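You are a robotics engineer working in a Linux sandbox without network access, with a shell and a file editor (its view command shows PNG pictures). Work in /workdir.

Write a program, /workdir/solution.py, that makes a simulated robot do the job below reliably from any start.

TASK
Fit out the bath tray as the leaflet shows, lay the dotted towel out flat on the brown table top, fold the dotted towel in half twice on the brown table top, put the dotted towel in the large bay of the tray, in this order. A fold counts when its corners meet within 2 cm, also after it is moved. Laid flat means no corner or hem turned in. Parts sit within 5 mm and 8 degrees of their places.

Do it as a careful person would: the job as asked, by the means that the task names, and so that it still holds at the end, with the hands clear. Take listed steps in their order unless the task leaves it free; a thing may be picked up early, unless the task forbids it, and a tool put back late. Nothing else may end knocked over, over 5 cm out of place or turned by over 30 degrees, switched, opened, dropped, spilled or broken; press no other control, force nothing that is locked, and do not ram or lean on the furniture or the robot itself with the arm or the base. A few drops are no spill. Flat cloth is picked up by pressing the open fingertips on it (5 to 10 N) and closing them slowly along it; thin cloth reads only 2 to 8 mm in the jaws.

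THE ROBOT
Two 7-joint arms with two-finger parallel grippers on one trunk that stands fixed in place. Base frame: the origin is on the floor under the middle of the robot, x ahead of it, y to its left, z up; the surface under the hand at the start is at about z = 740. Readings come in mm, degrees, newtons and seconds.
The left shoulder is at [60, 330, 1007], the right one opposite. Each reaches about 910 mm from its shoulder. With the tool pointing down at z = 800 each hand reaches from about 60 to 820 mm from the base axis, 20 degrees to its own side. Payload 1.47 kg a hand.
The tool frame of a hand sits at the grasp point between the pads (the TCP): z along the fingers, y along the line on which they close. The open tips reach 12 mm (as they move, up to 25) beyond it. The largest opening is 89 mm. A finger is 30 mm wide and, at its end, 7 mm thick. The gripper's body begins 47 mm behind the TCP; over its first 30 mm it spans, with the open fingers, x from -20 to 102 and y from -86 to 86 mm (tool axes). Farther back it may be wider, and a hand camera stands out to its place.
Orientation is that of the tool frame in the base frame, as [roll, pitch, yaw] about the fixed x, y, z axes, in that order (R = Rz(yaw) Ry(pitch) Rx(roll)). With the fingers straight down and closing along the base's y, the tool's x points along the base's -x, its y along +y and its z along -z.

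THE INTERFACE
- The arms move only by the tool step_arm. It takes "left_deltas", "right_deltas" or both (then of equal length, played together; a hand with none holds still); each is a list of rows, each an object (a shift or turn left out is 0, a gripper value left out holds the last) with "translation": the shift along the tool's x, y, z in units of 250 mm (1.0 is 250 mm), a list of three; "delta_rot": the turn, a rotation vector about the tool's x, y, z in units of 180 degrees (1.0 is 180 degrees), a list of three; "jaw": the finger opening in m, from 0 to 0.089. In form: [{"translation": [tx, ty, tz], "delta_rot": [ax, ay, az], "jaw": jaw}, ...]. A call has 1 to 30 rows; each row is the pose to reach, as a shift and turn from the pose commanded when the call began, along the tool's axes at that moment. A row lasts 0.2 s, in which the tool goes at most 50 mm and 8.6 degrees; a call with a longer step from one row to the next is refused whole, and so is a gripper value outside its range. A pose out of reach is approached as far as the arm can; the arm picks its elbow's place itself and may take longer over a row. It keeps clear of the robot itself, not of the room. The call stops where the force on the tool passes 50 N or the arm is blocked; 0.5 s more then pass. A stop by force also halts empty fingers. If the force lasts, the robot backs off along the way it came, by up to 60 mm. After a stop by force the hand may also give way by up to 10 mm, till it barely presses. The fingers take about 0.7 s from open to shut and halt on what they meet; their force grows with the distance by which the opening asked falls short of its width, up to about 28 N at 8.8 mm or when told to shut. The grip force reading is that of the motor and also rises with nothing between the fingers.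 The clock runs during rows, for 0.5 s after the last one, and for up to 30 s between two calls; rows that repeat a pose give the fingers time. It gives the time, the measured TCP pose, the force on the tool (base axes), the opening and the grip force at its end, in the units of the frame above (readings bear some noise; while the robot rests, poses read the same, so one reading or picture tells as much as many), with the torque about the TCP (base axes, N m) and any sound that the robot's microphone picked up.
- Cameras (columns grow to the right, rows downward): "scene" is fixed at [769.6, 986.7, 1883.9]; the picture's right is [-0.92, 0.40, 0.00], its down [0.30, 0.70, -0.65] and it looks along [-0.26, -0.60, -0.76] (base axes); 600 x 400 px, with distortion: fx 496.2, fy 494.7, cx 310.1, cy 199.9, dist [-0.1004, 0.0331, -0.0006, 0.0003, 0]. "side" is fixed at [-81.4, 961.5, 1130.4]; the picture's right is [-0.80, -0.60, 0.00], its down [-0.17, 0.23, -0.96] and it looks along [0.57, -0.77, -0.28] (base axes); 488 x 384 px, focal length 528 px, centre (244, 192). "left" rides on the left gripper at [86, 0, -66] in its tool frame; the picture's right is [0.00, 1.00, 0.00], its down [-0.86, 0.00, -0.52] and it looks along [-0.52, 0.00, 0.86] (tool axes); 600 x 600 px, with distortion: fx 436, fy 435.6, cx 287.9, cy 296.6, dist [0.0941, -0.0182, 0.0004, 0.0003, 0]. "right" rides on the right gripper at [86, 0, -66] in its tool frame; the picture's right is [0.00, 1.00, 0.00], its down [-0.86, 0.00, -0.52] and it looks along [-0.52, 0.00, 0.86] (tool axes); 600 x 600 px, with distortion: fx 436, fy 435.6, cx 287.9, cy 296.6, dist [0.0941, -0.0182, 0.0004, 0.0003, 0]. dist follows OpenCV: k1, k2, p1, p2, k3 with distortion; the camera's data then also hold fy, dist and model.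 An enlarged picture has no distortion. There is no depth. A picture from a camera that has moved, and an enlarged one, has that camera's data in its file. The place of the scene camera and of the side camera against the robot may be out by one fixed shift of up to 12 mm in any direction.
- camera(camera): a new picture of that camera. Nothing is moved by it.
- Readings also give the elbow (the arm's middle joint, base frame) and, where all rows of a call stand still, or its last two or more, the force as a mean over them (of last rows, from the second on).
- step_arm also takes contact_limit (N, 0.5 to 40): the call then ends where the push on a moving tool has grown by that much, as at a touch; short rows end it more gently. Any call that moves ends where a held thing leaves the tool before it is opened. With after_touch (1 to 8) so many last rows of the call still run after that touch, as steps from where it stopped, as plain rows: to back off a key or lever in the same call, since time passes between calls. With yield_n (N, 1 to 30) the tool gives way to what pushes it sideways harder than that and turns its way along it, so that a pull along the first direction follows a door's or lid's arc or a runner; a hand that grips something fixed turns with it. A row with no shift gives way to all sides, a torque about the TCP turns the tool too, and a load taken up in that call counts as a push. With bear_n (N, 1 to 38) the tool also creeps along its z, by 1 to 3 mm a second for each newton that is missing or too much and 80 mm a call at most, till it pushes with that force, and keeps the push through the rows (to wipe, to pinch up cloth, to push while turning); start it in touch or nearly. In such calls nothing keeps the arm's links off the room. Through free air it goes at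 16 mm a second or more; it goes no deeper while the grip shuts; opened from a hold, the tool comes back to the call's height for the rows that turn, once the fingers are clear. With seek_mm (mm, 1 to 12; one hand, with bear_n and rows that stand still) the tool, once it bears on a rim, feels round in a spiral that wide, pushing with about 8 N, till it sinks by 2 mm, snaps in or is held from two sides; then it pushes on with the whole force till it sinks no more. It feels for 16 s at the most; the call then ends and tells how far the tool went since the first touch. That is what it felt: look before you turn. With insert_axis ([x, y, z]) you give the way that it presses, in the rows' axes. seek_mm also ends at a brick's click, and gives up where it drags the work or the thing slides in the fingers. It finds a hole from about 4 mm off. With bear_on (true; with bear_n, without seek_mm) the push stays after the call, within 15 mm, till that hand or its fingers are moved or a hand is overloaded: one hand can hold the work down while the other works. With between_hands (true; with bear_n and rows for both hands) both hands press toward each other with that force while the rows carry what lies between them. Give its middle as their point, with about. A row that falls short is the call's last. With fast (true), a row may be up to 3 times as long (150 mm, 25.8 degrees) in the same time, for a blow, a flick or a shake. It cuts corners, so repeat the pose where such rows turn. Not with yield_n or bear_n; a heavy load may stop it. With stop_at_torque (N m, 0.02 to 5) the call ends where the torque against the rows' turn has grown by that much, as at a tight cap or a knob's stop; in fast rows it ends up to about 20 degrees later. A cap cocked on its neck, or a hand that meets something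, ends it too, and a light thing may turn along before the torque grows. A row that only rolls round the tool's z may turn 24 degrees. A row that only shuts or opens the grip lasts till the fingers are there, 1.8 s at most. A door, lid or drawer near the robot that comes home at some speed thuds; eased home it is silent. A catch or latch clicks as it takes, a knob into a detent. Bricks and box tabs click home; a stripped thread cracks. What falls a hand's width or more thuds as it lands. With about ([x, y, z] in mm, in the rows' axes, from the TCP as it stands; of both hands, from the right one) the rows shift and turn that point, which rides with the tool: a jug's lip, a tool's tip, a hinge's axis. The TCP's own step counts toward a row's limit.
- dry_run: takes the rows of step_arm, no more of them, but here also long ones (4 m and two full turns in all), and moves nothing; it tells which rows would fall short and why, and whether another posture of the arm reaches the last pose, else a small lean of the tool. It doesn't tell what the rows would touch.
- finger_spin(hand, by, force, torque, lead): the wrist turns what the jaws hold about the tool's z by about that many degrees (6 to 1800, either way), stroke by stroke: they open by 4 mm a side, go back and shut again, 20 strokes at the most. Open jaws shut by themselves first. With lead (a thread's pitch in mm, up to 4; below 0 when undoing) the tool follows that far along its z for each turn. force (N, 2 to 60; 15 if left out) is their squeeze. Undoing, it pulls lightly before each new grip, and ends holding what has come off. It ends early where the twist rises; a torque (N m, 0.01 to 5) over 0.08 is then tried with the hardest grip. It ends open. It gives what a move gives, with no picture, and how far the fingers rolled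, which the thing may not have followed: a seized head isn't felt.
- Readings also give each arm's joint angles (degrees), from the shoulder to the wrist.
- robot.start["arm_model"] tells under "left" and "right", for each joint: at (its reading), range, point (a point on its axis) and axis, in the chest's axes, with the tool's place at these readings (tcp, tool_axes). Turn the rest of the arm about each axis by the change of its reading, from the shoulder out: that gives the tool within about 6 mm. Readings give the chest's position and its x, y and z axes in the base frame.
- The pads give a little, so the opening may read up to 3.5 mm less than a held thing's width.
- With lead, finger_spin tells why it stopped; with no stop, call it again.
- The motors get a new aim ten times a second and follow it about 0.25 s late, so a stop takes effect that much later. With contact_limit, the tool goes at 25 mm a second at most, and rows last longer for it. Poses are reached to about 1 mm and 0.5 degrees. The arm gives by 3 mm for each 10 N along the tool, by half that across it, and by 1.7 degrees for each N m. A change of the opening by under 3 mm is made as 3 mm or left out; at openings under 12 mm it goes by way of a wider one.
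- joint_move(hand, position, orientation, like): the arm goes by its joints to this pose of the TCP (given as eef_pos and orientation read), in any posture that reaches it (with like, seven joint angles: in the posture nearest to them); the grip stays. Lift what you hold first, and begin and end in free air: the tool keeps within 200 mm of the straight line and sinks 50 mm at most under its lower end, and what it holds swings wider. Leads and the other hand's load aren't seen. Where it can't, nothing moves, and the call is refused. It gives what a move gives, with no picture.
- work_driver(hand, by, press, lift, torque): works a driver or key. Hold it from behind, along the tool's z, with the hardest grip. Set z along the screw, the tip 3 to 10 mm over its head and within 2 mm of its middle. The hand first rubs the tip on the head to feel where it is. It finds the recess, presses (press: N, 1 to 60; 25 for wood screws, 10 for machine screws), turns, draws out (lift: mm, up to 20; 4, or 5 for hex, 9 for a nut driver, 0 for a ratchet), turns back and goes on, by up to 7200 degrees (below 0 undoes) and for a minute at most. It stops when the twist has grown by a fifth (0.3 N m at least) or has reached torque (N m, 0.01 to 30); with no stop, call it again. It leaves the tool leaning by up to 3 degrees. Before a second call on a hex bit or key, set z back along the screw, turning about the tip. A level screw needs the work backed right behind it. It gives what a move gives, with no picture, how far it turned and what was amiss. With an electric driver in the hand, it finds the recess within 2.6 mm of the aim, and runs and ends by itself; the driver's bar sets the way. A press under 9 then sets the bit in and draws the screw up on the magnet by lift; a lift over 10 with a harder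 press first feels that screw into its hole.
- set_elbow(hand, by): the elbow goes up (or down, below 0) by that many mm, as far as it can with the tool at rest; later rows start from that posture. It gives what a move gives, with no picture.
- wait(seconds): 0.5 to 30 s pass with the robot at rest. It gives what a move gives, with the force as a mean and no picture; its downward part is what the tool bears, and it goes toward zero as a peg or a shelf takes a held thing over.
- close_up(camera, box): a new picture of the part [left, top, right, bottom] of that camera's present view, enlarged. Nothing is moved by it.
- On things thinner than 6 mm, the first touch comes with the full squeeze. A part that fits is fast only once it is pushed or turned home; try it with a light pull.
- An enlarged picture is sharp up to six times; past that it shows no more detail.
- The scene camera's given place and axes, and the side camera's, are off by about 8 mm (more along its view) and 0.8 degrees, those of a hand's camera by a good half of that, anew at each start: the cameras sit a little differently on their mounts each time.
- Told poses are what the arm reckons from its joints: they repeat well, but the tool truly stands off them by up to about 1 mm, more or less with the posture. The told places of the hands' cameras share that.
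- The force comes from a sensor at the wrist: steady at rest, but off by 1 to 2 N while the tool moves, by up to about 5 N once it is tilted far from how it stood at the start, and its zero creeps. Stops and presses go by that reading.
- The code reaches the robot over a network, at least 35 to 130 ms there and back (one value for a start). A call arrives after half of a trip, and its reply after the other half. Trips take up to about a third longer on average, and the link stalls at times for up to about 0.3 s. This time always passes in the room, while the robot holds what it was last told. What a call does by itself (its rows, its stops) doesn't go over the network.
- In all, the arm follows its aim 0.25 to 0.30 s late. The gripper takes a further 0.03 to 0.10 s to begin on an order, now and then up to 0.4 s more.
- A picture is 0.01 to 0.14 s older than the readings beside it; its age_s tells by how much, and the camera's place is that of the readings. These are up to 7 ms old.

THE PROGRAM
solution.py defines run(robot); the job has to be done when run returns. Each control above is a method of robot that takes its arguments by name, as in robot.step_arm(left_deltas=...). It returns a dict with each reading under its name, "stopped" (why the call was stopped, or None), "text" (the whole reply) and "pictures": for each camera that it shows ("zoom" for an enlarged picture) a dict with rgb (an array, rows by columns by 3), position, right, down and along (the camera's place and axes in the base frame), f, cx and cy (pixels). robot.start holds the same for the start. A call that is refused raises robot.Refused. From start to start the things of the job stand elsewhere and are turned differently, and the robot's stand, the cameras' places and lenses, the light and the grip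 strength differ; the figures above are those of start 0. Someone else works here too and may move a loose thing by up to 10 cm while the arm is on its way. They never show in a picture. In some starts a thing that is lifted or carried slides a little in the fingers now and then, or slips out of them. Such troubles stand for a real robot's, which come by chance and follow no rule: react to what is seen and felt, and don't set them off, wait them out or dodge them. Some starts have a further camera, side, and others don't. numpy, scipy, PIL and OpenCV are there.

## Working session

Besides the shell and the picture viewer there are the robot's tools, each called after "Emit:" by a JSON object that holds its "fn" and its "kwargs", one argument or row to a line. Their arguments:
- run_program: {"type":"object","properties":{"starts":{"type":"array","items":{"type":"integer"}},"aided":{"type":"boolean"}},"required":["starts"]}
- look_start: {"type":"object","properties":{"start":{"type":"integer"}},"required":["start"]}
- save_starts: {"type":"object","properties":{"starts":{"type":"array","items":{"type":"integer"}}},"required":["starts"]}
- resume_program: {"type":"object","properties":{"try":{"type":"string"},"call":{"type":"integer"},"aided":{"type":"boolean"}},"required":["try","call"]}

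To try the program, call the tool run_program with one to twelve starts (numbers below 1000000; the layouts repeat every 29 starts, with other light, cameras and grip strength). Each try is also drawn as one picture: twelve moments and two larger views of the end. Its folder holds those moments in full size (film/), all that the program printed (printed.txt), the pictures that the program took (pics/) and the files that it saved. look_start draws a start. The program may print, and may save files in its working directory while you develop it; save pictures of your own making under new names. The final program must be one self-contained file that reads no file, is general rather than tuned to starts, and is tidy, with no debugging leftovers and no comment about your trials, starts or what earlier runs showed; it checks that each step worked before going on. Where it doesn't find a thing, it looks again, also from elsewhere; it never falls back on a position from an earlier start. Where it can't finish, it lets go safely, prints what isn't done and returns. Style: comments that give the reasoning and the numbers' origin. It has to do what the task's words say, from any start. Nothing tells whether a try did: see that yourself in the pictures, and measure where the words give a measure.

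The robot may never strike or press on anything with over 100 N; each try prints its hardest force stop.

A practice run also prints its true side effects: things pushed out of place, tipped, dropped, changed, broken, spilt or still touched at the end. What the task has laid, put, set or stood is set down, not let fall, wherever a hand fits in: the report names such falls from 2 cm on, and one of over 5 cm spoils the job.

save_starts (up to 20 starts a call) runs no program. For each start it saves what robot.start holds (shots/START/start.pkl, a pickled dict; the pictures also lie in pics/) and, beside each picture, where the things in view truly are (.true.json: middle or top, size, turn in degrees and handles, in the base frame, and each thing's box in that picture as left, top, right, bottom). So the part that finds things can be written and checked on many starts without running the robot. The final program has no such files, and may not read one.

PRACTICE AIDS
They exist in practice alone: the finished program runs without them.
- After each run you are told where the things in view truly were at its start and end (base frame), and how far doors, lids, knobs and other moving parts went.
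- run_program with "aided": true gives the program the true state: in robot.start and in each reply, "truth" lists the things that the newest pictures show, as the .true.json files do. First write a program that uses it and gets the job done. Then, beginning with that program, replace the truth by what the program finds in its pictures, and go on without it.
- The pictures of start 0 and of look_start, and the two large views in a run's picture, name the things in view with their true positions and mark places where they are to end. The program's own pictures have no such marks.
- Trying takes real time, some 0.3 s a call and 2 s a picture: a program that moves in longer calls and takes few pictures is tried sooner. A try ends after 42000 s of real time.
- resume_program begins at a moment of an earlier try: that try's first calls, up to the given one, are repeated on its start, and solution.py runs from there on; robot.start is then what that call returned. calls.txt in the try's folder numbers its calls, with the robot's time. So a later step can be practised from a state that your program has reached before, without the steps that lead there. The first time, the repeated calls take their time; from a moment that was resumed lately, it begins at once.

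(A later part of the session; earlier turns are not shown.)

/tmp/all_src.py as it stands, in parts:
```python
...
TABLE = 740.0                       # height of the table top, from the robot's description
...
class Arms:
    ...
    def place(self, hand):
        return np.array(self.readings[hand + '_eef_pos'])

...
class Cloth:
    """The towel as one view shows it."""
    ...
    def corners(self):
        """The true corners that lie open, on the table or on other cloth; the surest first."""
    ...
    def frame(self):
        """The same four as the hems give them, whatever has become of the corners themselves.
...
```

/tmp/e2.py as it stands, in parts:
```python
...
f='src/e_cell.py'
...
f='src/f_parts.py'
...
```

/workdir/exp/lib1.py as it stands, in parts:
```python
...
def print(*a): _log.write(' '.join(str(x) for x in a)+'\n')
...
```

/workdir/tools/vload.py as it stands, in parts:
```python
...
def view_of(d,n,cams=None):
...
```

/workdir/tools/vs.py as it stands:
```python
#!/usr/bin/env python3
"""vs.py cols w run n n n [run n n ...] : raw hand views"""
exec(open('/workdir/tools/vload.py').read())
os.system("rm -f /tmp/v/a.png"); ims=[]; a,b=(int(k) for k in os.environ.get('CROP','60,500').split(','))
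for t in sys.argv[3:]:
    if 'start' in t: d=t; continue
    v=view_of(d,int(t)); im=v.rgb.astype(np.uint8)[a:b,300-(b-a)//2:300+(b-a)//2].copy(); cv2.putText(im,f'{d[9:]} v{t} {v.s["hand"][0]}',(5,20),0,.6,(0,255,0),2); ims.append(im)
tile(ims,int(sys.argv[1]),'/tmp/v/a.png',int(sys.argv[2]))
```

```bash
cd /workdir; sed -n '/^\[397 /,/^\[405 /p' runs/035_start145/log.txt | grep -E "step_|stopped" | cut -c1-200; grep -E "^(402|403)[ :.]" runs/035_start145/calls.txt | cut -c1-300; grep -B8 "fell short" runs/035_start153/log.txt | cut -c1-200; grep -B7 -A2 "passed its limit" runs/035_start161/log.txt | cut -c1-200; grep ROOM runs/035_start1*/log.txt | cut -c6-90
```

```text
[397 832s 5438r]   . step_ r21 [317.2,372.6,909.3,34.2,4.4,11.4] F[0.4,1.0,0.1] w88.8 g0 q[52,63,49,45,-46,73,-130]
[399 833s 5444r]   . step_ r3 [315.1,374.5,785.0,34.6,2.5,7.4] F[0.1,0.9,-0.3] w54.0 g0 q[55,75,45,39,-46,69,-132]
[400 835s 5456r]   . step_ r6 [316.6,375.4,768.7,34.5,2.6,7.5] F[0.1,1.0,1.5] w54.0 g0 q[56,77,44,38,-46,68,-132]
[400 835s 5456r]   . stopped: stopped in row 6 (right hand): the force on the tool changed by as much as was asked; the 
[401 837s 5479r]   . step_ r2 [313.5,374.5,767.5,34.5,4.9,4.3] F[0.2,0.6,0.2] w54.0 g0 q[66,81,26,23,-30,73,-137]
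[402 838s 5498r]   . step_ r2 [314.5,373.6,768.0,34.2,5.3,4.2] F[0.8,0.2,0.0] w54.0 g0 q[66,80,24,24,-29,72,-137]
[403 839s 5522r]   . step_ r14 [313.9,374.1,767.2,34.3,5.3,4.2] F[0.1,0.7,0.3] w54.0 g0 q[67,81,24,22,-29,73,-138]
[404 840s 5542r]   . step_ r3 [338.9,343.6,790.2,34.2,1.8,3.6] F[0.1,0.6,0.3] w54.0 g0 q[57,68,27,44,-28,68,-137]
[405 842s 5549r]   . step_ r3 [315.2,373.8,907.9,34.5,3.8,11.4] F[0.1,0.5,0.2] w88.8 g0 q[58,59,29,45,-27,69,-136]
402 838.0 s step_arm
403 839.1 s step_arm
[276 587s 4709r]   . stopped: stopped in row 9 (left hand): the force on the tool changed by as much as was asked; the c
[277 588s 4725r]   . step_ l3 [715.4,291.7,872.7,314.9,-0.0,-0.0] F[-0.3,0.0,0.1] w30.3 g0 q[5,42,-3,72,2,66,137]
[278 588s 4728r]   look left view64
[278 588s 4728r] PEEK let left [[709,-63,748],[412,-92,753],[405,313,744],[721,300,749]] open 0.97 top 759.0 
[278 588s 4728r] > let_go right [0.7,-0.7]
[279 591s 4748r]   . step_ r4 [717.0,-76.2,771.0,-135.0,-0.1,0.0] F[0.1,0.1,-0.2] w29.6 g0 q[176,-86,-98,47,-82,88,-3]
[280 593s 4765r]   . step_ r9 [726.4,-88.3,780.7,-135.5,0.1,0.1] F[0.4,-0.4,0.1] w29.6 g0 q[176,-88,-90,44,-88,91,-4]
[281 594s 4769r]   . step_ r3 [725.3,-89.4,821.3,-135.5,0.5,0.2] F[0.5,-0.4,0.1] w29.6 g0 q[175,-84,-90,45,-87,94,-4]
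[281 594s 4769r] Trying again: the right hand fell short.
[355 677s 5019r]   . step_ l3 [272.1,326.6,785.4,226.0,-4.3,0.3] F[-0.4,-0.2,0.1] w46.0 g0 q[9,-28,-12,176,-10,36,54]
[356 679s 5047r]   . step_ l7 [272.2,326.1,766.5,226.0,-3.6,0.0] F[-0.1,-0.1,1.6] w46.0 g0 q[10,-22,-12,177,-10,28,53]
[356 679s 5047r]   . stopped: stopped in row 7 (left hand): the force on the tool changed by as much as was asked; the c
[357 680s 5059r]   . step_ l1 [270.9,326.6,771.2,225.9,-0.9,-2.8] F[-0.4,0.1,0.2] w46.0 g0 q[9,-26,-15,180,-9,27,49]
[358 681s 5077r]   . step_ l3 [270.4,327.2,764.7,225.9,-1.0,-2.8] F[-0.6,0.2,2.2] w46.0 g0 q[9,-24,-16,180,-9,24,49]
[358 681s 5077r]   . stopped: stopped in row 3 (left hand): the force on the tool changed by as much as was asked; the c
[359 684s 5109r]   . step_ l12 [283.9,314.8,765.9,226.2,4.2,-7.4] F[-0.4,0.1,2.5] w2.1 g28 q[26,-26,-44,181,-31,19,60]
[359 684s 5109r]   . stopped: stopped in row 12 (left hand): the force on the tool passed its limit at 55 N (the reading
[360 685s 5121r]   . step_ l2 [294.7,302.2,787.7,226.2,0.2,0.1] F[-0.3,0.0,0.0] w2.1 g28 q[30,-28,-32,175,-28,32,71]
[360 685s 5121r] PINCHED {left:2.1}
035_start145/log.txt:[302 637s 2748r] ROOM [627.0,-31.3] [11.0,75.3]
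035_start147/log.txt:[526 1058s 4612r] ROOM [559.0,-21.1] [47.0,85.1]
035_start148/log.txt:[228 461s 2388r] ROOM [677.0,-111.8] [11.0,95.3]
035_start149/log.txt:[195 399s 1740r] ROOM [725.0,-140.3] [11.0,115.6]
035_start151/log.txt:[181 362s 1582r] ROOM [673.0,-139.8] [11.0,166.3]
035_start153/log.txt:[196 414s 1787r] ROOM [731.0,-90.5] [17.0,65.4]
035_start154/log.txt:[197 397s 1736r] ROOM [723.0,-91.4] [5.0,65.4]
035_start155/log.txt:[181 355s 1564r] ROOM [581.0,-190.8] [11.0,65.5]
035_start158/log.txt:[272 548s 2311r] ROOM [737.0,-201.6] [17.0,105.1]
035_start161/log.txt:[195 371s 1653r] ROOM [585.0,-70.7] [23.0,85.5]
035_start167/log.txt:[205 405s 1740r] ROOM [721.0,-150.9] [11.0,155.4]
035_start171/log.txt:[195 379s 1689r] ROOM [625.0,-121.5] [11.0,85.1]
```

```bash
cd /workdir; sed -n '/^\[250 /,/^\[281 /p' runs/035_start153/log.txt | grep -E " r[0-9]+ \[" | sed -E 's/ [0-9]+s [0-9]+r\] +\./]/; s/ l[0-9]+ \[.*\] r/ r/; s/F\[[^ ]* //' | cut -c1-110; for s in 145 147 148 149 151 153 154 155 158 161 167 171; do python3 - <<EOF
import re
L=open('runs/035_start$s/log.txt').read().split('\n'); bad=[]
for l in L:
    for h,q in re.findall(r' ([lr])\d+ \[[^q]*q\[([-\d,]+)\]',l):
        q=[int(x) for x in q.split(',')]
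        if abs(q[0])>120 or abs(q[2])>85 or q[3]>176: bad.append((l.split()[0][1:],h,q[:4]))
print($s,len(bad),bad[:1],bad[-1:])
EOF
done
```

```text
[251] step_ r12 [382.1,-438.6,1020.8,-318.7,-0.1,0.0] w88.7 g0 q[4,-29,-18,134,-9,74,129]
[262] step_ r30 [438.2,-182.1,930.8,-93.0,0.0,0.1] w88.7 g0 q[60,-12,-37,134,-8,56,-59]
[263] step_ r9 [456.1,-105.2,904.1,-25.1,-0.2,-0.2] w88.7 g0 q[65,2,-36,126,2,53,-126]
[265] step_ r3 [453.5,-104.0,784.9,-27.3,0.1,0.2] w45.9 g0 q[65,18,-35,132,18,34,-136]
[266] step_ r7 [452.3,-104.1,765.2,-27.2,0.2,0.2] w45.9 g0 q[63,21,-32,132,22,32,-138]
[267] step_ r12 [464.1,-84.0,765.9,-27.5,1.8,3.1] w2.0 g21 q[61,22,-29,130,25,30,-140]
[268] step_ r2 [468.2,-72.6,785.2,-27.0,-0.0,-0.1] w2.0 g21 q[64,22,-31,125,19,37,-134]
[269] step_ r22 [471.2,-45.1,1094.3,-179.9,-0.2,0.1] w2.0 g21 q[77,7,-46,90,5,85,31]
[270] step_ r13 [471.0,-58.9,1094.4,-179.8,-0.2,0.2] w2.4 g21 q[77,4,-46,92,3,85,31]
[271] step_ r30 [599.5,-72.1,827.8,-129.6,8.5,11.0] w2.0 g21 q[163,-36,-135,108,-30,36,-8]
[272] step_ r4 [705.8,-65.3,772.1,-135.2,-0.2,-0.1] w2.0 g21 q[176,-79,-110,52,-69,82,-1]
[279] step_ r4 [717.0,-76.2,771.0,-135.0,-0.1,0.0] w29.6 g0 q[176,-86,-98,47,-82,88,-3]
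[280] step_ r9 [726.4,-88.3,780.7,-135.5,0.1,0.1] w29.6 g0 q[176,-88,-90,44,-88,91,-4]
[281] step_ r3 [725.3,-89.4,821.3,-135.5,0.5,0.2] w29.6 g0 q[175,-84,-90,45,-87,94,-4]
145 11 [('341', 'l', [-63, -12, 88, 160])] [('389', 'r', [-47, -5, 98, 137])]
147 70 [('60', 'r', [-73, -36, 128, 97])] [('582', 'r', [-123, 52, 132, 133])]
148 12 [('270', 'r', [-94, -41, 112, 118])] [('345', 'r', [-124, -56, 122, 73])]
149 12 [('157', 'r', [-89, 18, 86, 134])] [('297', 'l', [-137, 44, 123, 124])]
151 7 [('285', 'r', [-96, -35, 114, 122])] [('298', 'r', [-154, 25, 125, 121])]
153 5 [('271', 'r', [163, -36, -135, 108])] [('281', 'r', [175, -84, -90, 45])]
154 8 [('293', 'l', [-103, 35, 106, 141])] [('309', 'l', [-140, 38, 120, 122])]
155 18 [('189', 'l', [-37, -38, 88, 124])] [('236', 'r', [-148, 34, 128, 126])]
158 0 [] []
161 48 [('155', 'r', [-45, 52, 101, 134])] [('405', 'l', [105, -66, -104, 114])]
167 3 [('272', 'r', [-57, 16, 100, 97])] [('289', 'r', [-68, 19, 109, 100])]
171 17 [('149', 'r', [-87, -44, 129, 86])] [('250', 'r', [-150, 36, 135, 130])]
```

```bash
cd /workdir; CROP=0,600 python3 tools/vs.py 3 500 035_start149 72 76 78 81 83 84
```

```text
(no output)
```

View /tmp/v/a.png

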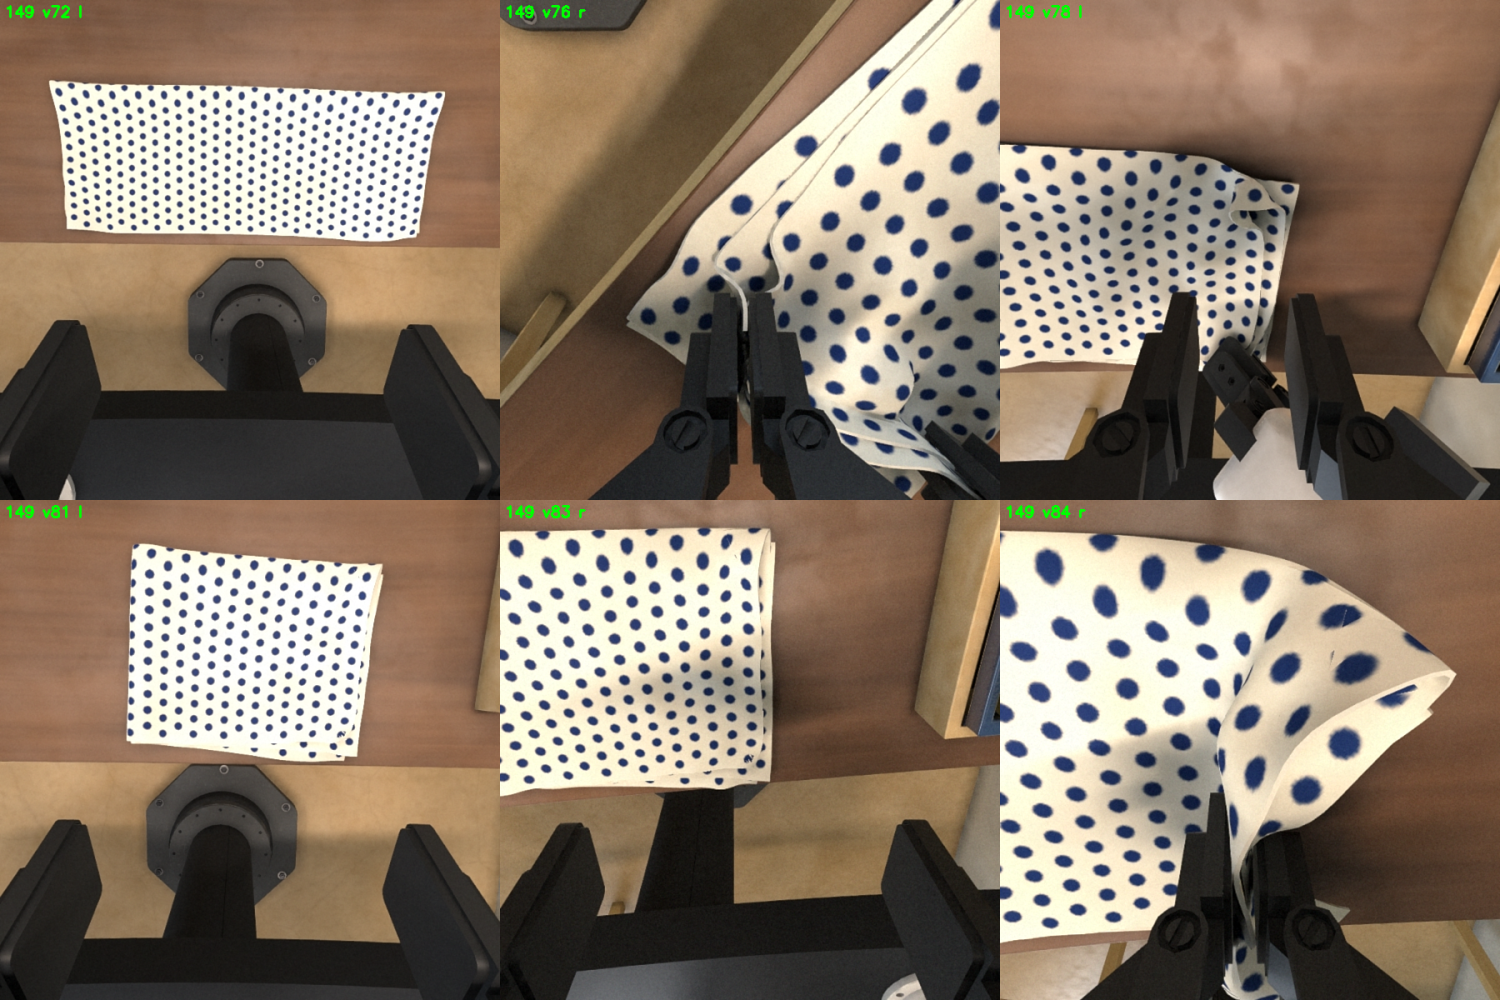

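```bash
cd /workdir
cat > tools/topc.py <<'EOF'
"""topc.py run view [run view..]: measured top corners vs truth"""
exec(open('/workdir/tools/vload.py').read()); np.set_printoptions(suppress=True,precision=0)
for t in sys.argv[1:]:
    if 'start' in t: d=t; continue
    v=view_of(d,int(t)); tw=v.raw['dotted towel']; T=np.array(tw['own_corners']); z=TABLE+(5 if tw['lies_open']>.4 else 9)+(6 if tw['centre'][1]<-250 else 0)
    cl=Cloth(v,np.array(tw['centre']),330,z); fr=cl.frame(); cs=cl.corners()
    print(d[9:],t,'true',T.astype(int).tolist(),'frame',[f.place.round().astype(int).tolist() for f in fr[:2]],'pattern',[(*c.place.round().astype(int).tolist(),round(float(c.score),2),round(float(c.free),1)) for c in cs])
EOF
python3 tools/topc.py 035_start149 72 81 035_start151 73 035_start154 71 81 035_start145 89 93 035_start171 79; for r in runs/032_start*; do r=${r#runs/}; v=$(grep -E "TOP view[0-9]+ area 0\.(2[4-9]|5[0-3])" runs/$r/log.txt | grep -E "sides \[1[4-7][0-9],1[4-7][0-9]" | sed -E 's/.*TOP view([0-9]+).*/\1/' | tr '\n' ' '); [ -n "$v" ] && python3 tools/topc.py $r $v; done 2>&1 | cut -c1-230
```

```text
149 72 true [[407, -153, 741], [403, -147, 748], [408, 258, 748], [416, 259, 742]] frame [[398, -149], [408, 258]] pattern [(410, 259, 1.0, 1.0), (403, -149, 0.99, 1.0), (556, -164, 0.67, 1.0), (398, 7, 0.65, 0.4), (399, 28, 0.64, 0.4), (399, 55, 0.65, 0.4), (397, -27, 0.63, 0.4), (399, 200, 0.63, 0.4), (399, 89, 0.62, 0.4), (399, 165, 0.63, 0.4), (394, -74, 0.63, 0.3), (443, 256, 0.67, 0.0)]
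149 81 true [[401, -150, 741], [397, -143, 748], [402, -153, 754], [418, -141, 757]] frame [[392, -153], [415, 53]] pattern [(408, 33, 0.9, 0.3), (415, -144, 0.99, 0.0), (408, 5, 0.68, 0.1), (408, -15, 0.67, 0.1), (560, -158, 0.65, 0.1), (519, -153, 0.7, 0.0), (407, -43, 0.69, 0.0), (410, -122, 0.68, 0.0)]
151 73 true [[360, 258, 741], [369, 268, 741], [353, -145, 741], [359, -138, 748]] frame [[355, -145], [363, 266]] pattern [(362, 259, 1.0, 0.3), (358, -138, 0.99, 0.0), (519, -80, 0.69, 0.3), (358, 196, 0.64, 0.3), (518, -108, 0.66, 0.3), (360, 171, 0.65, 0.3), (358, 223, 0.63, 0.3), (353, 94, 0.62, 0.3), (360, 145, 0.66, 0.1), (361, 118, 0.68, 0.1), (512, 268, 0.69, 0.1), (360, 17, 0.68, 0.0), (358, -17, 0.68, 0.0), (360, 64, 0.68, 0.0), (356, -65, 0.67, 0.0), (357, -37, 0.66, 0.0), (361, 38, 0.66, 0.0), (356, -92, 0.64, 0.0)]
154 71 true [[403, -70, 741], [405, -57, 743], [424, 341, 749], [424, 344, 744]] frame [[406, -68], [425, 343]] pattern [(426, 343, 1.0, 0.4), (583, 252, 0.68, 0.4), (571, -7, 0.71, 0.3), (583, 279, 0.72, 0.3), (585, 306, 0.67, 0.3), (405, -58, 1.0, 0.0), (575, 48, 0.63, 0.4), (573, 21, 0.65, 0.3), (582, 225, 0.63, 0.3), (403, -34, 0.68, 0.2), (569, -34, 0.63, 0.3), (415, 280, 0.67, 0.2), (421, 302, 0.77, 0.1), (405, -9, 0.7, 0.1), (407, 11, 0.68, 0.1), (423, 247, 0.74, 0.0), (422, 220, 0.72, 0.0), (415, 114, 0.71, 0.0), (420, 173, 0.7, 0.0), (422, 200, 0.7, 0.0), (418, 140, 0.7, 0.0), (409, 42, 0.69, 0.0), (412, 69, 0.68, 0.0), (466, 341, 0.67, 0.0)]
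154 81 true [[569, -98, 742], [576, -93, 743], [566, 319, 749], [565, 316, 744]] frame [[571, -96], [564, 318]] pattern [(568, 319, 1.0, 0.9), (730, -93, 0.62, 1.0), (576, -96, 1.0, 0.1), (561, 83, 0.76, 0.3), (730, 274, 0.62, 0.4), (562, 56, 0.73, 0.2), (561, 111, 0.76, 0.2), (564, 7, 0.75, 0.2), (561, 279, 0.72, 0.2), (562, 223, 0.78, 0.1), (561, 139, 0.72, 0.2), (561, 167, 0.75, 0.2), (563, 27, 0.7, 0.2), (566, -26, 0.76, 0.1), (568, -47, 0.76, 0.1), (561, 195, 0.72, 0.2), (561, 258, 0.74, 0.1), (570, -72, 0.7, 0.1), (677, -99, 0.67, 0.1)]
145 89 true [[310, 381, 748], [324, 393, 741], [309, -18, 742], [306, -13, 752]] frame [[304, -18], [308, 391]] pattern [(306, -14, 1.0, 1.0), (309, 383, 1.0, 0.5), (480, 351, 0.63, 0.4), (307, 265, 0.65, 0.3), (304, 346, 0.65, 0.3), (301, 37, 0.65, 0.3), (307, 292, 0.66, 0.3), (308, 133, 0.65, 0.3), (302, 57, 0.64, 0.3), (308, 245, 0.64, 0.3), (305, 319, 0.63, 0.3), (308, 160, 0.65, 0.3), (306, 91, 0.67, 0.3), (301, 9, 0.65, 0.3), (309, 213, 0.63, 0.3), (309, 193, 0.66, 0.3)]
145 93 true [[309, 377, 749], [323, 391, 741], [309, -18, 742], [306, -13, 752]] frame [[304, -18], [307, 389]] pattern [(305, -15, 1.0, 1.0), (307, 379, 1.0, 0.5), (310, 315, 1.0, 0.0), (301, 9, 0.64, 0.3), (301, 37, 0.64, 0.3), (307, 265, 0.64, 0.3), (303, 57, 0.64, 0.3), (308, 160, 0.64, 0.3), (304, 340, 0.63, 0.3), (305, 84, 0.63, 0.3), (308, 133, 0.64, 0.3), (309, 193, 0.66, 0.3), (310, 220, 0.67, 0.3), (308, 109, 0.67, 0.3), (307, 291, 0.64, 0.3)]
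171 79 true [[305, 280, 741], [303, 274, 751], [321, -129, 743], [315, -133, 742]] frame [[319, -133], [303, 279]] pattern [(321, -128, 0.99, 1.0), (302, 279, 0.98, 1.0), (476, 167, 0.64, 0.4), (297, 258, 0.65, 0.4), (299, 229, 0.71, 0.3), (309, -68, 0.7, 0.3), (300, 208, 0.68, 0.3), (309, -94, 0.62, 0.4), (301, 180, 0.68, 0.3), (309, 15, 0.79, 0.2), (304, 152, 0.69, 0.3), (310, -40, 0.68, 0.3), (309, 43, 0.74, 0.2), (310, -13, 0.7, 0.2), (306, 118, 0.68, 0.2), (308, 70, 0.7, 0.1), (307, 91, 0.68, 0.1), (467, -130, 0.73, 0.0), (332, -73, 0.63, 0.0)]
116 89 true [[321, 364, 754], [316, 373, 741], [324, -37, 741], [330, -26, 756]] frame [[324, -35], [316, 374]] pattern [(324, -31, 0.97, 1.0), (319, 373, 1.0, 0.3), (316, -7, 0.72, 0.4), (482, 321, 0.7, 0.4), (485, 62, 0.68, 0.4)
116 98 true [[320, -40, 749], [344, -17, 756], [323, -36, 741], [320, -31, 748]] frame [[321, -37], [319, 165]] pattern [(316, 167, 0.97, 1.0), (454, -53, 0.71, 0.4), (315, 17, 0.91, 0.2), (312, 139, 0.66, 0.4), (313, 111, 0.62, 0
118 181 true [[258, 416, 741], [262, 409, 743], [227, 13, 743], [257, 23, 741]] frame [[228, 8], [259, 419]] pattern [(225, 11, 0.97, 1.0), (226, 51, 0.78, 0.3), (228, 77, 0.71, 0.3), (230, 97, 0.73, 0.3), (254, 372, 0.83, 0.1), (
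118 182 true [[258, 416, 741], [262, 409, 743], [227, 13, 743], [257, 23, 741]] frame [[228, 8], [259, 419]] pattern [(225, 11, 0.98, 1.0), (225, 51, 0.72, 0.4), (230, 97, 0.77, 0.3), (227, 77, 0.66, 0.3), (233, 131, 0.69, 0.3), (
118 183 true [[258, 416, 741], [262, 409, 743], [227, 13, 743], [257, 23, 741]] frame [[228, 8], [259, 419]] pattern [(225, 11, 1.0, 1.0), (225, 51, 0.77, 0.3), (227, 77, 0.75, 0.3), (413, 234, 0.62, 0.4), (252, 346, 0.88, 0.1), (
118 192 true [[547, 366, 759], [540, 366, 748], [562, -18, 748], [518, 12, 752]] frame [[406, -33], [395, 381]] pattern [(553, 375, 1.0, 0.5), (391, 230, 0.67, 0.4), (563, 122, 0.67, 0.4), (396, 20, 0.67, 0.4), (391, 300, 0.68, 0.
118 193 true [[547, 366, 759], [540, 366, 748], [562, -18, 748], [518, 12, 752]] frame [[405, -32], [396, 381]] pattern [(552, 376, 1.0, 0.5), (388, 195, 0.64, 0.4), (389, 116, 0.63, 0.4), (390, 50, 0.63, 0.4), (389, 231, 0.63, 0.
119 97 true [[350, 278, 757], [350, 282, 754], [361, -123, 744], [362, -116, 744]] frame [[364, -121], [348, 285]] pattern [(347, 286, 1.0, 1.0), (364, -115, 1.0, 0.3), (520, 36, 0.68, 0.4), (517, 129, 0.65, 0.4), (521, 8, 0.68, 0
119 106 true [[365, -119, 745], [377, -108, 746], [362, -119, 743], [363, -112, 744]] frame [[366, -116], [357, 78]] pattern [(353, 78, 0.96, 1.0), (525, -79, 0.75, 0.4), (352, 51, 0.72, 0.3), (360, -47, 0.87, 0.2), (355, 24, 0.69
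121 156 true [[348, -78, 742], [363, -91, 741], [360, 320, 741], [367, 318, 750]] frame [[347, -88], [356, 329]] pattern [(348, -79, 1.0, 0.5), (518, 3, 0.63, 0.4), (350, 92, 0.72, 0.3), (350, 147, 0.67, 0.3), (345, -16, 0.67, 0.3
121 157 true [[348, -78, 742], [363, -91, 741], [360, 320, 741], [362, 321, 742]] frame [[348, -88], [354, 329]] pattern [(359, 327, 0.85, 1.0), (349, -79, 1.0, 0.5), (349, 305, 0.65, 0.4), (345, -16, 0.67, 0.3), (350, 229, 0.67, 
121 166 true [[352, -69, 741], [366, -82, 741], [357, -77, 748], [349, -84, 750]] frame [[340, -92], [362, 123]] pattern [(461, -101, 0.63, 0.5), (355, -93, 0.84, 0.2), (522, 32, 0.63, 0.4), (521, 53, 0.68, 0.3), (518, 4, 0.64, 0.
125 92 true [[617, 116, 741], [714, 51, 746], [512, 114, 765], [446, 110, 741]] frame [[402, -91], [409, 312]] pattern [(411, 310, 0.95, 1.0), (395, -72, 0.79, 0.4), (565, 129, 0.64, 0.5), (563, 44, 0.64, 0.4), (563, 17, 0.7, 0.3)
125 93 true [[617, 116, 741], [714, 51, 746], [512, 114, 765], [446, 110, 741]] frame [[401, -92], [409, 312]] pattern [(411, 310, 0.94, 1.0), (395, -72, 0.77, 0.4), (565, 128, 0.65, 0.4), (563, 44, 0.64, 0.4), (400, 269, 0.63, 0.
125 94 true [[617, 116, 741], [714, 51, 746], [512, 114, 765], [446, 110, 741]] frame [[402, -92], [409, 312]] pattern [(411, 309, 0.94, 1.0), (395, -73, 0.78, 0.4), (566, 172, 0.63, 0.5), (403, 288, 0.77, 0.3), (565, 128, 0.67, 0
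125 95 true [[617, 116, 741], [714, 51, 746], [512, 114, 765], [446, 110, 741]] frame [[401, -92], [409, 312]] pattern [(411, 309, 0.94, 1.0), (567, 308, 0.81, 1.0), (565, 171, 0.77, 0.5), (395, -73, 0.77, 0.4), (403, 289, 0.85, 0
127 124 true [[406, -125, 741], [408, -110, 751], [408, 286, 751], [406, 289, 744]] frame [[400, -120], [406, 294]] pattern [(407, 288, 1.0, 1.0), (394, -97, 0.68, 0.5), (404, -123, 0.67, 0.5), (398, -14, 0.69, 0.3), (399, 173, 0.
127 133 true [[406, -117, 741], [400, -112, 745], [395, -122, 749], [413, -112, 754]] frame [[398, -120], [403, 85]] pattern [(568, 15, 0.71, 0.4), (568, -86, 0.67, 0.4), (395, 64, 0.76, 0.3), (394, 9, 0.66, 0.3), (393, -11, 0.66,
138 78 true [[420, 216, 753], [420, 247, 741], [409, -161, 743], [418, -153, 750]] frame [[413, -161], [421, 245]] pattern [(412, 176, 0.92, 0.3), (579, 1, 0.63, 0.5), (411, 204, 0.67, 0.4), (574, 205, 0.63, 0.4), (403, -16, 0.67,
138 87 true [[411, -159, 745], [442, -145, 757], [409, -155, 744], [416, -150, 747]] frame [[414, -151], [420, 41]] pattern [(416, 37, 0.96, 1.0), (437, -160, 0.89, 0.4), (415, -35, 0.9, 0.2), (577, -140, 0.73, 0.2), (415, -62, 0.
141 108 true [[342, -75, 755], [347, -86, 749], [349, 322, 741], [356, 316, 752]] frame [[338, -84], [346, 329]] pattern [(339, -82, 1.0, 0.9), (348, 313, 0.91, 0.1), (341, 168, 0.66, 0.3), (335, -42, 0.65, 0.3), (340, 257, 0.64, 
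141 117 true [[336, -73, 744], [342, -83, 742], [343, -79, 751], [335, -86, 751]] frame [[325, -91], [350, 116]] pattern [(343, -93, 0.91, 0.1), (338, 64, 0.68, 0.3), (340, 84, 0.65, 0.3), (503, -20, 0.64, 0.3), (337, 30, 0.68, 0.
```

```bash
cd /workdir && ls && wc -l src/*.py && cat tools/build.sh && cat exp/b1.py
```

```text
__pycache__
exp
old
pics
runs
shots
solution.py
src
start0
tools
   228 src/a_rig.py
   165 src/b_models.py
   249 src/c_vision.py
   112 src/d_scene.py
   378 src/e_cell.py
   360 src/f_parts.py
   167 src/g_cloth.py
   327 src/h_towel.py
   405 src/i_fold.py
    11 src/z_run.py
  2402 total
#!/bin/sh
# build.sh final | build.sh dev [experiment.py ...]
cd /workdir; mode=$1; shift
if [ "$mode" = final ]; then cat src/[a-z]_*.py > solution.py; else cat src/[a-z]_*.py "$@" tools/dev.py > solution.py; fi
python3 -m py_compile solution.py && wc -l solution.py
mkdir -p /tmp/imp && cd /tmp/imp && python3 -c "import runpy; runpy.run_path('/workdir/solution.py')"


TOPPLE = {145: (STAND, GREEN), 149: (PLAIN, DISH), 158: (ORANGE,)}
_toppled = set(); _set_down = Fitter.set_down
def set_down(self, hand, place):
    cell = self.cell
    if place.shape in TOPPLE.get(START, ()) and place.shape not in _toppled:
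        for axis in (place.axes[:, 0], -place.axes[:, 0], *(() if place.shape.period else (place.axes[:, 1], -place.axes[:, 1]))):
            goal = place.moved(0, 47 * axis); goal = goal.moved((TABLE + 6 - goal.skin[:, 2].min()) * UP)
            put = carried(hand, cell.pose(hand), cell.load_at(hand, cell.pose(hand)), goal)
            if reachable(hand, put) and clearance(put, OPEN, cell.obstacles()) > 2:
                _toppled.add(place.shape); cell.travel(hand, put); cell.grip(OPEN, hand)
                cell.move({hand: [backed_off(put, 60), hover_over(backed_off(put, 40))]}); cell.grip(0, hand)
                raise Trouble('TOPPLED on purpose')
    return _set_down(self, hand, place)
Fitter.set_down = set_down
_frun = Folder.run
def frun(self, *a):
    global SWING
    SWING = int(START in (145, 147, 148, 151, 154, 167)); print('SWING', SWING); return _frun(self, *a)
Folder.run = frun
_carry = Folder.carry
def carry(self, ways, step=30):
    if step < 33: self.cell.look(list(ways)[0]); print('PEEK held', _tw())
    _carry(self, ways, step)
    if step < 40: [self.cell.look(h) for h in ways]; print('PEEK laid', _tw())
Folder.carry = carry
_let_go = Folder.let_go
def let_go(self, hand, *a):
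    _let_go(self, hand, *a); self.cell.look(hand); print('PEEK let', hand, _tw())
Folder.let_go = let_go
_iron = Folder.iron
def iron(self, edges, *a, **k):
    _iron(self, edges, *a, **k); [self.cell.look(h) for h in list(edges)[-1:]]; print('PEEK ironed', _tw())
Folder.iron = iron
LIMIT = 6300
```

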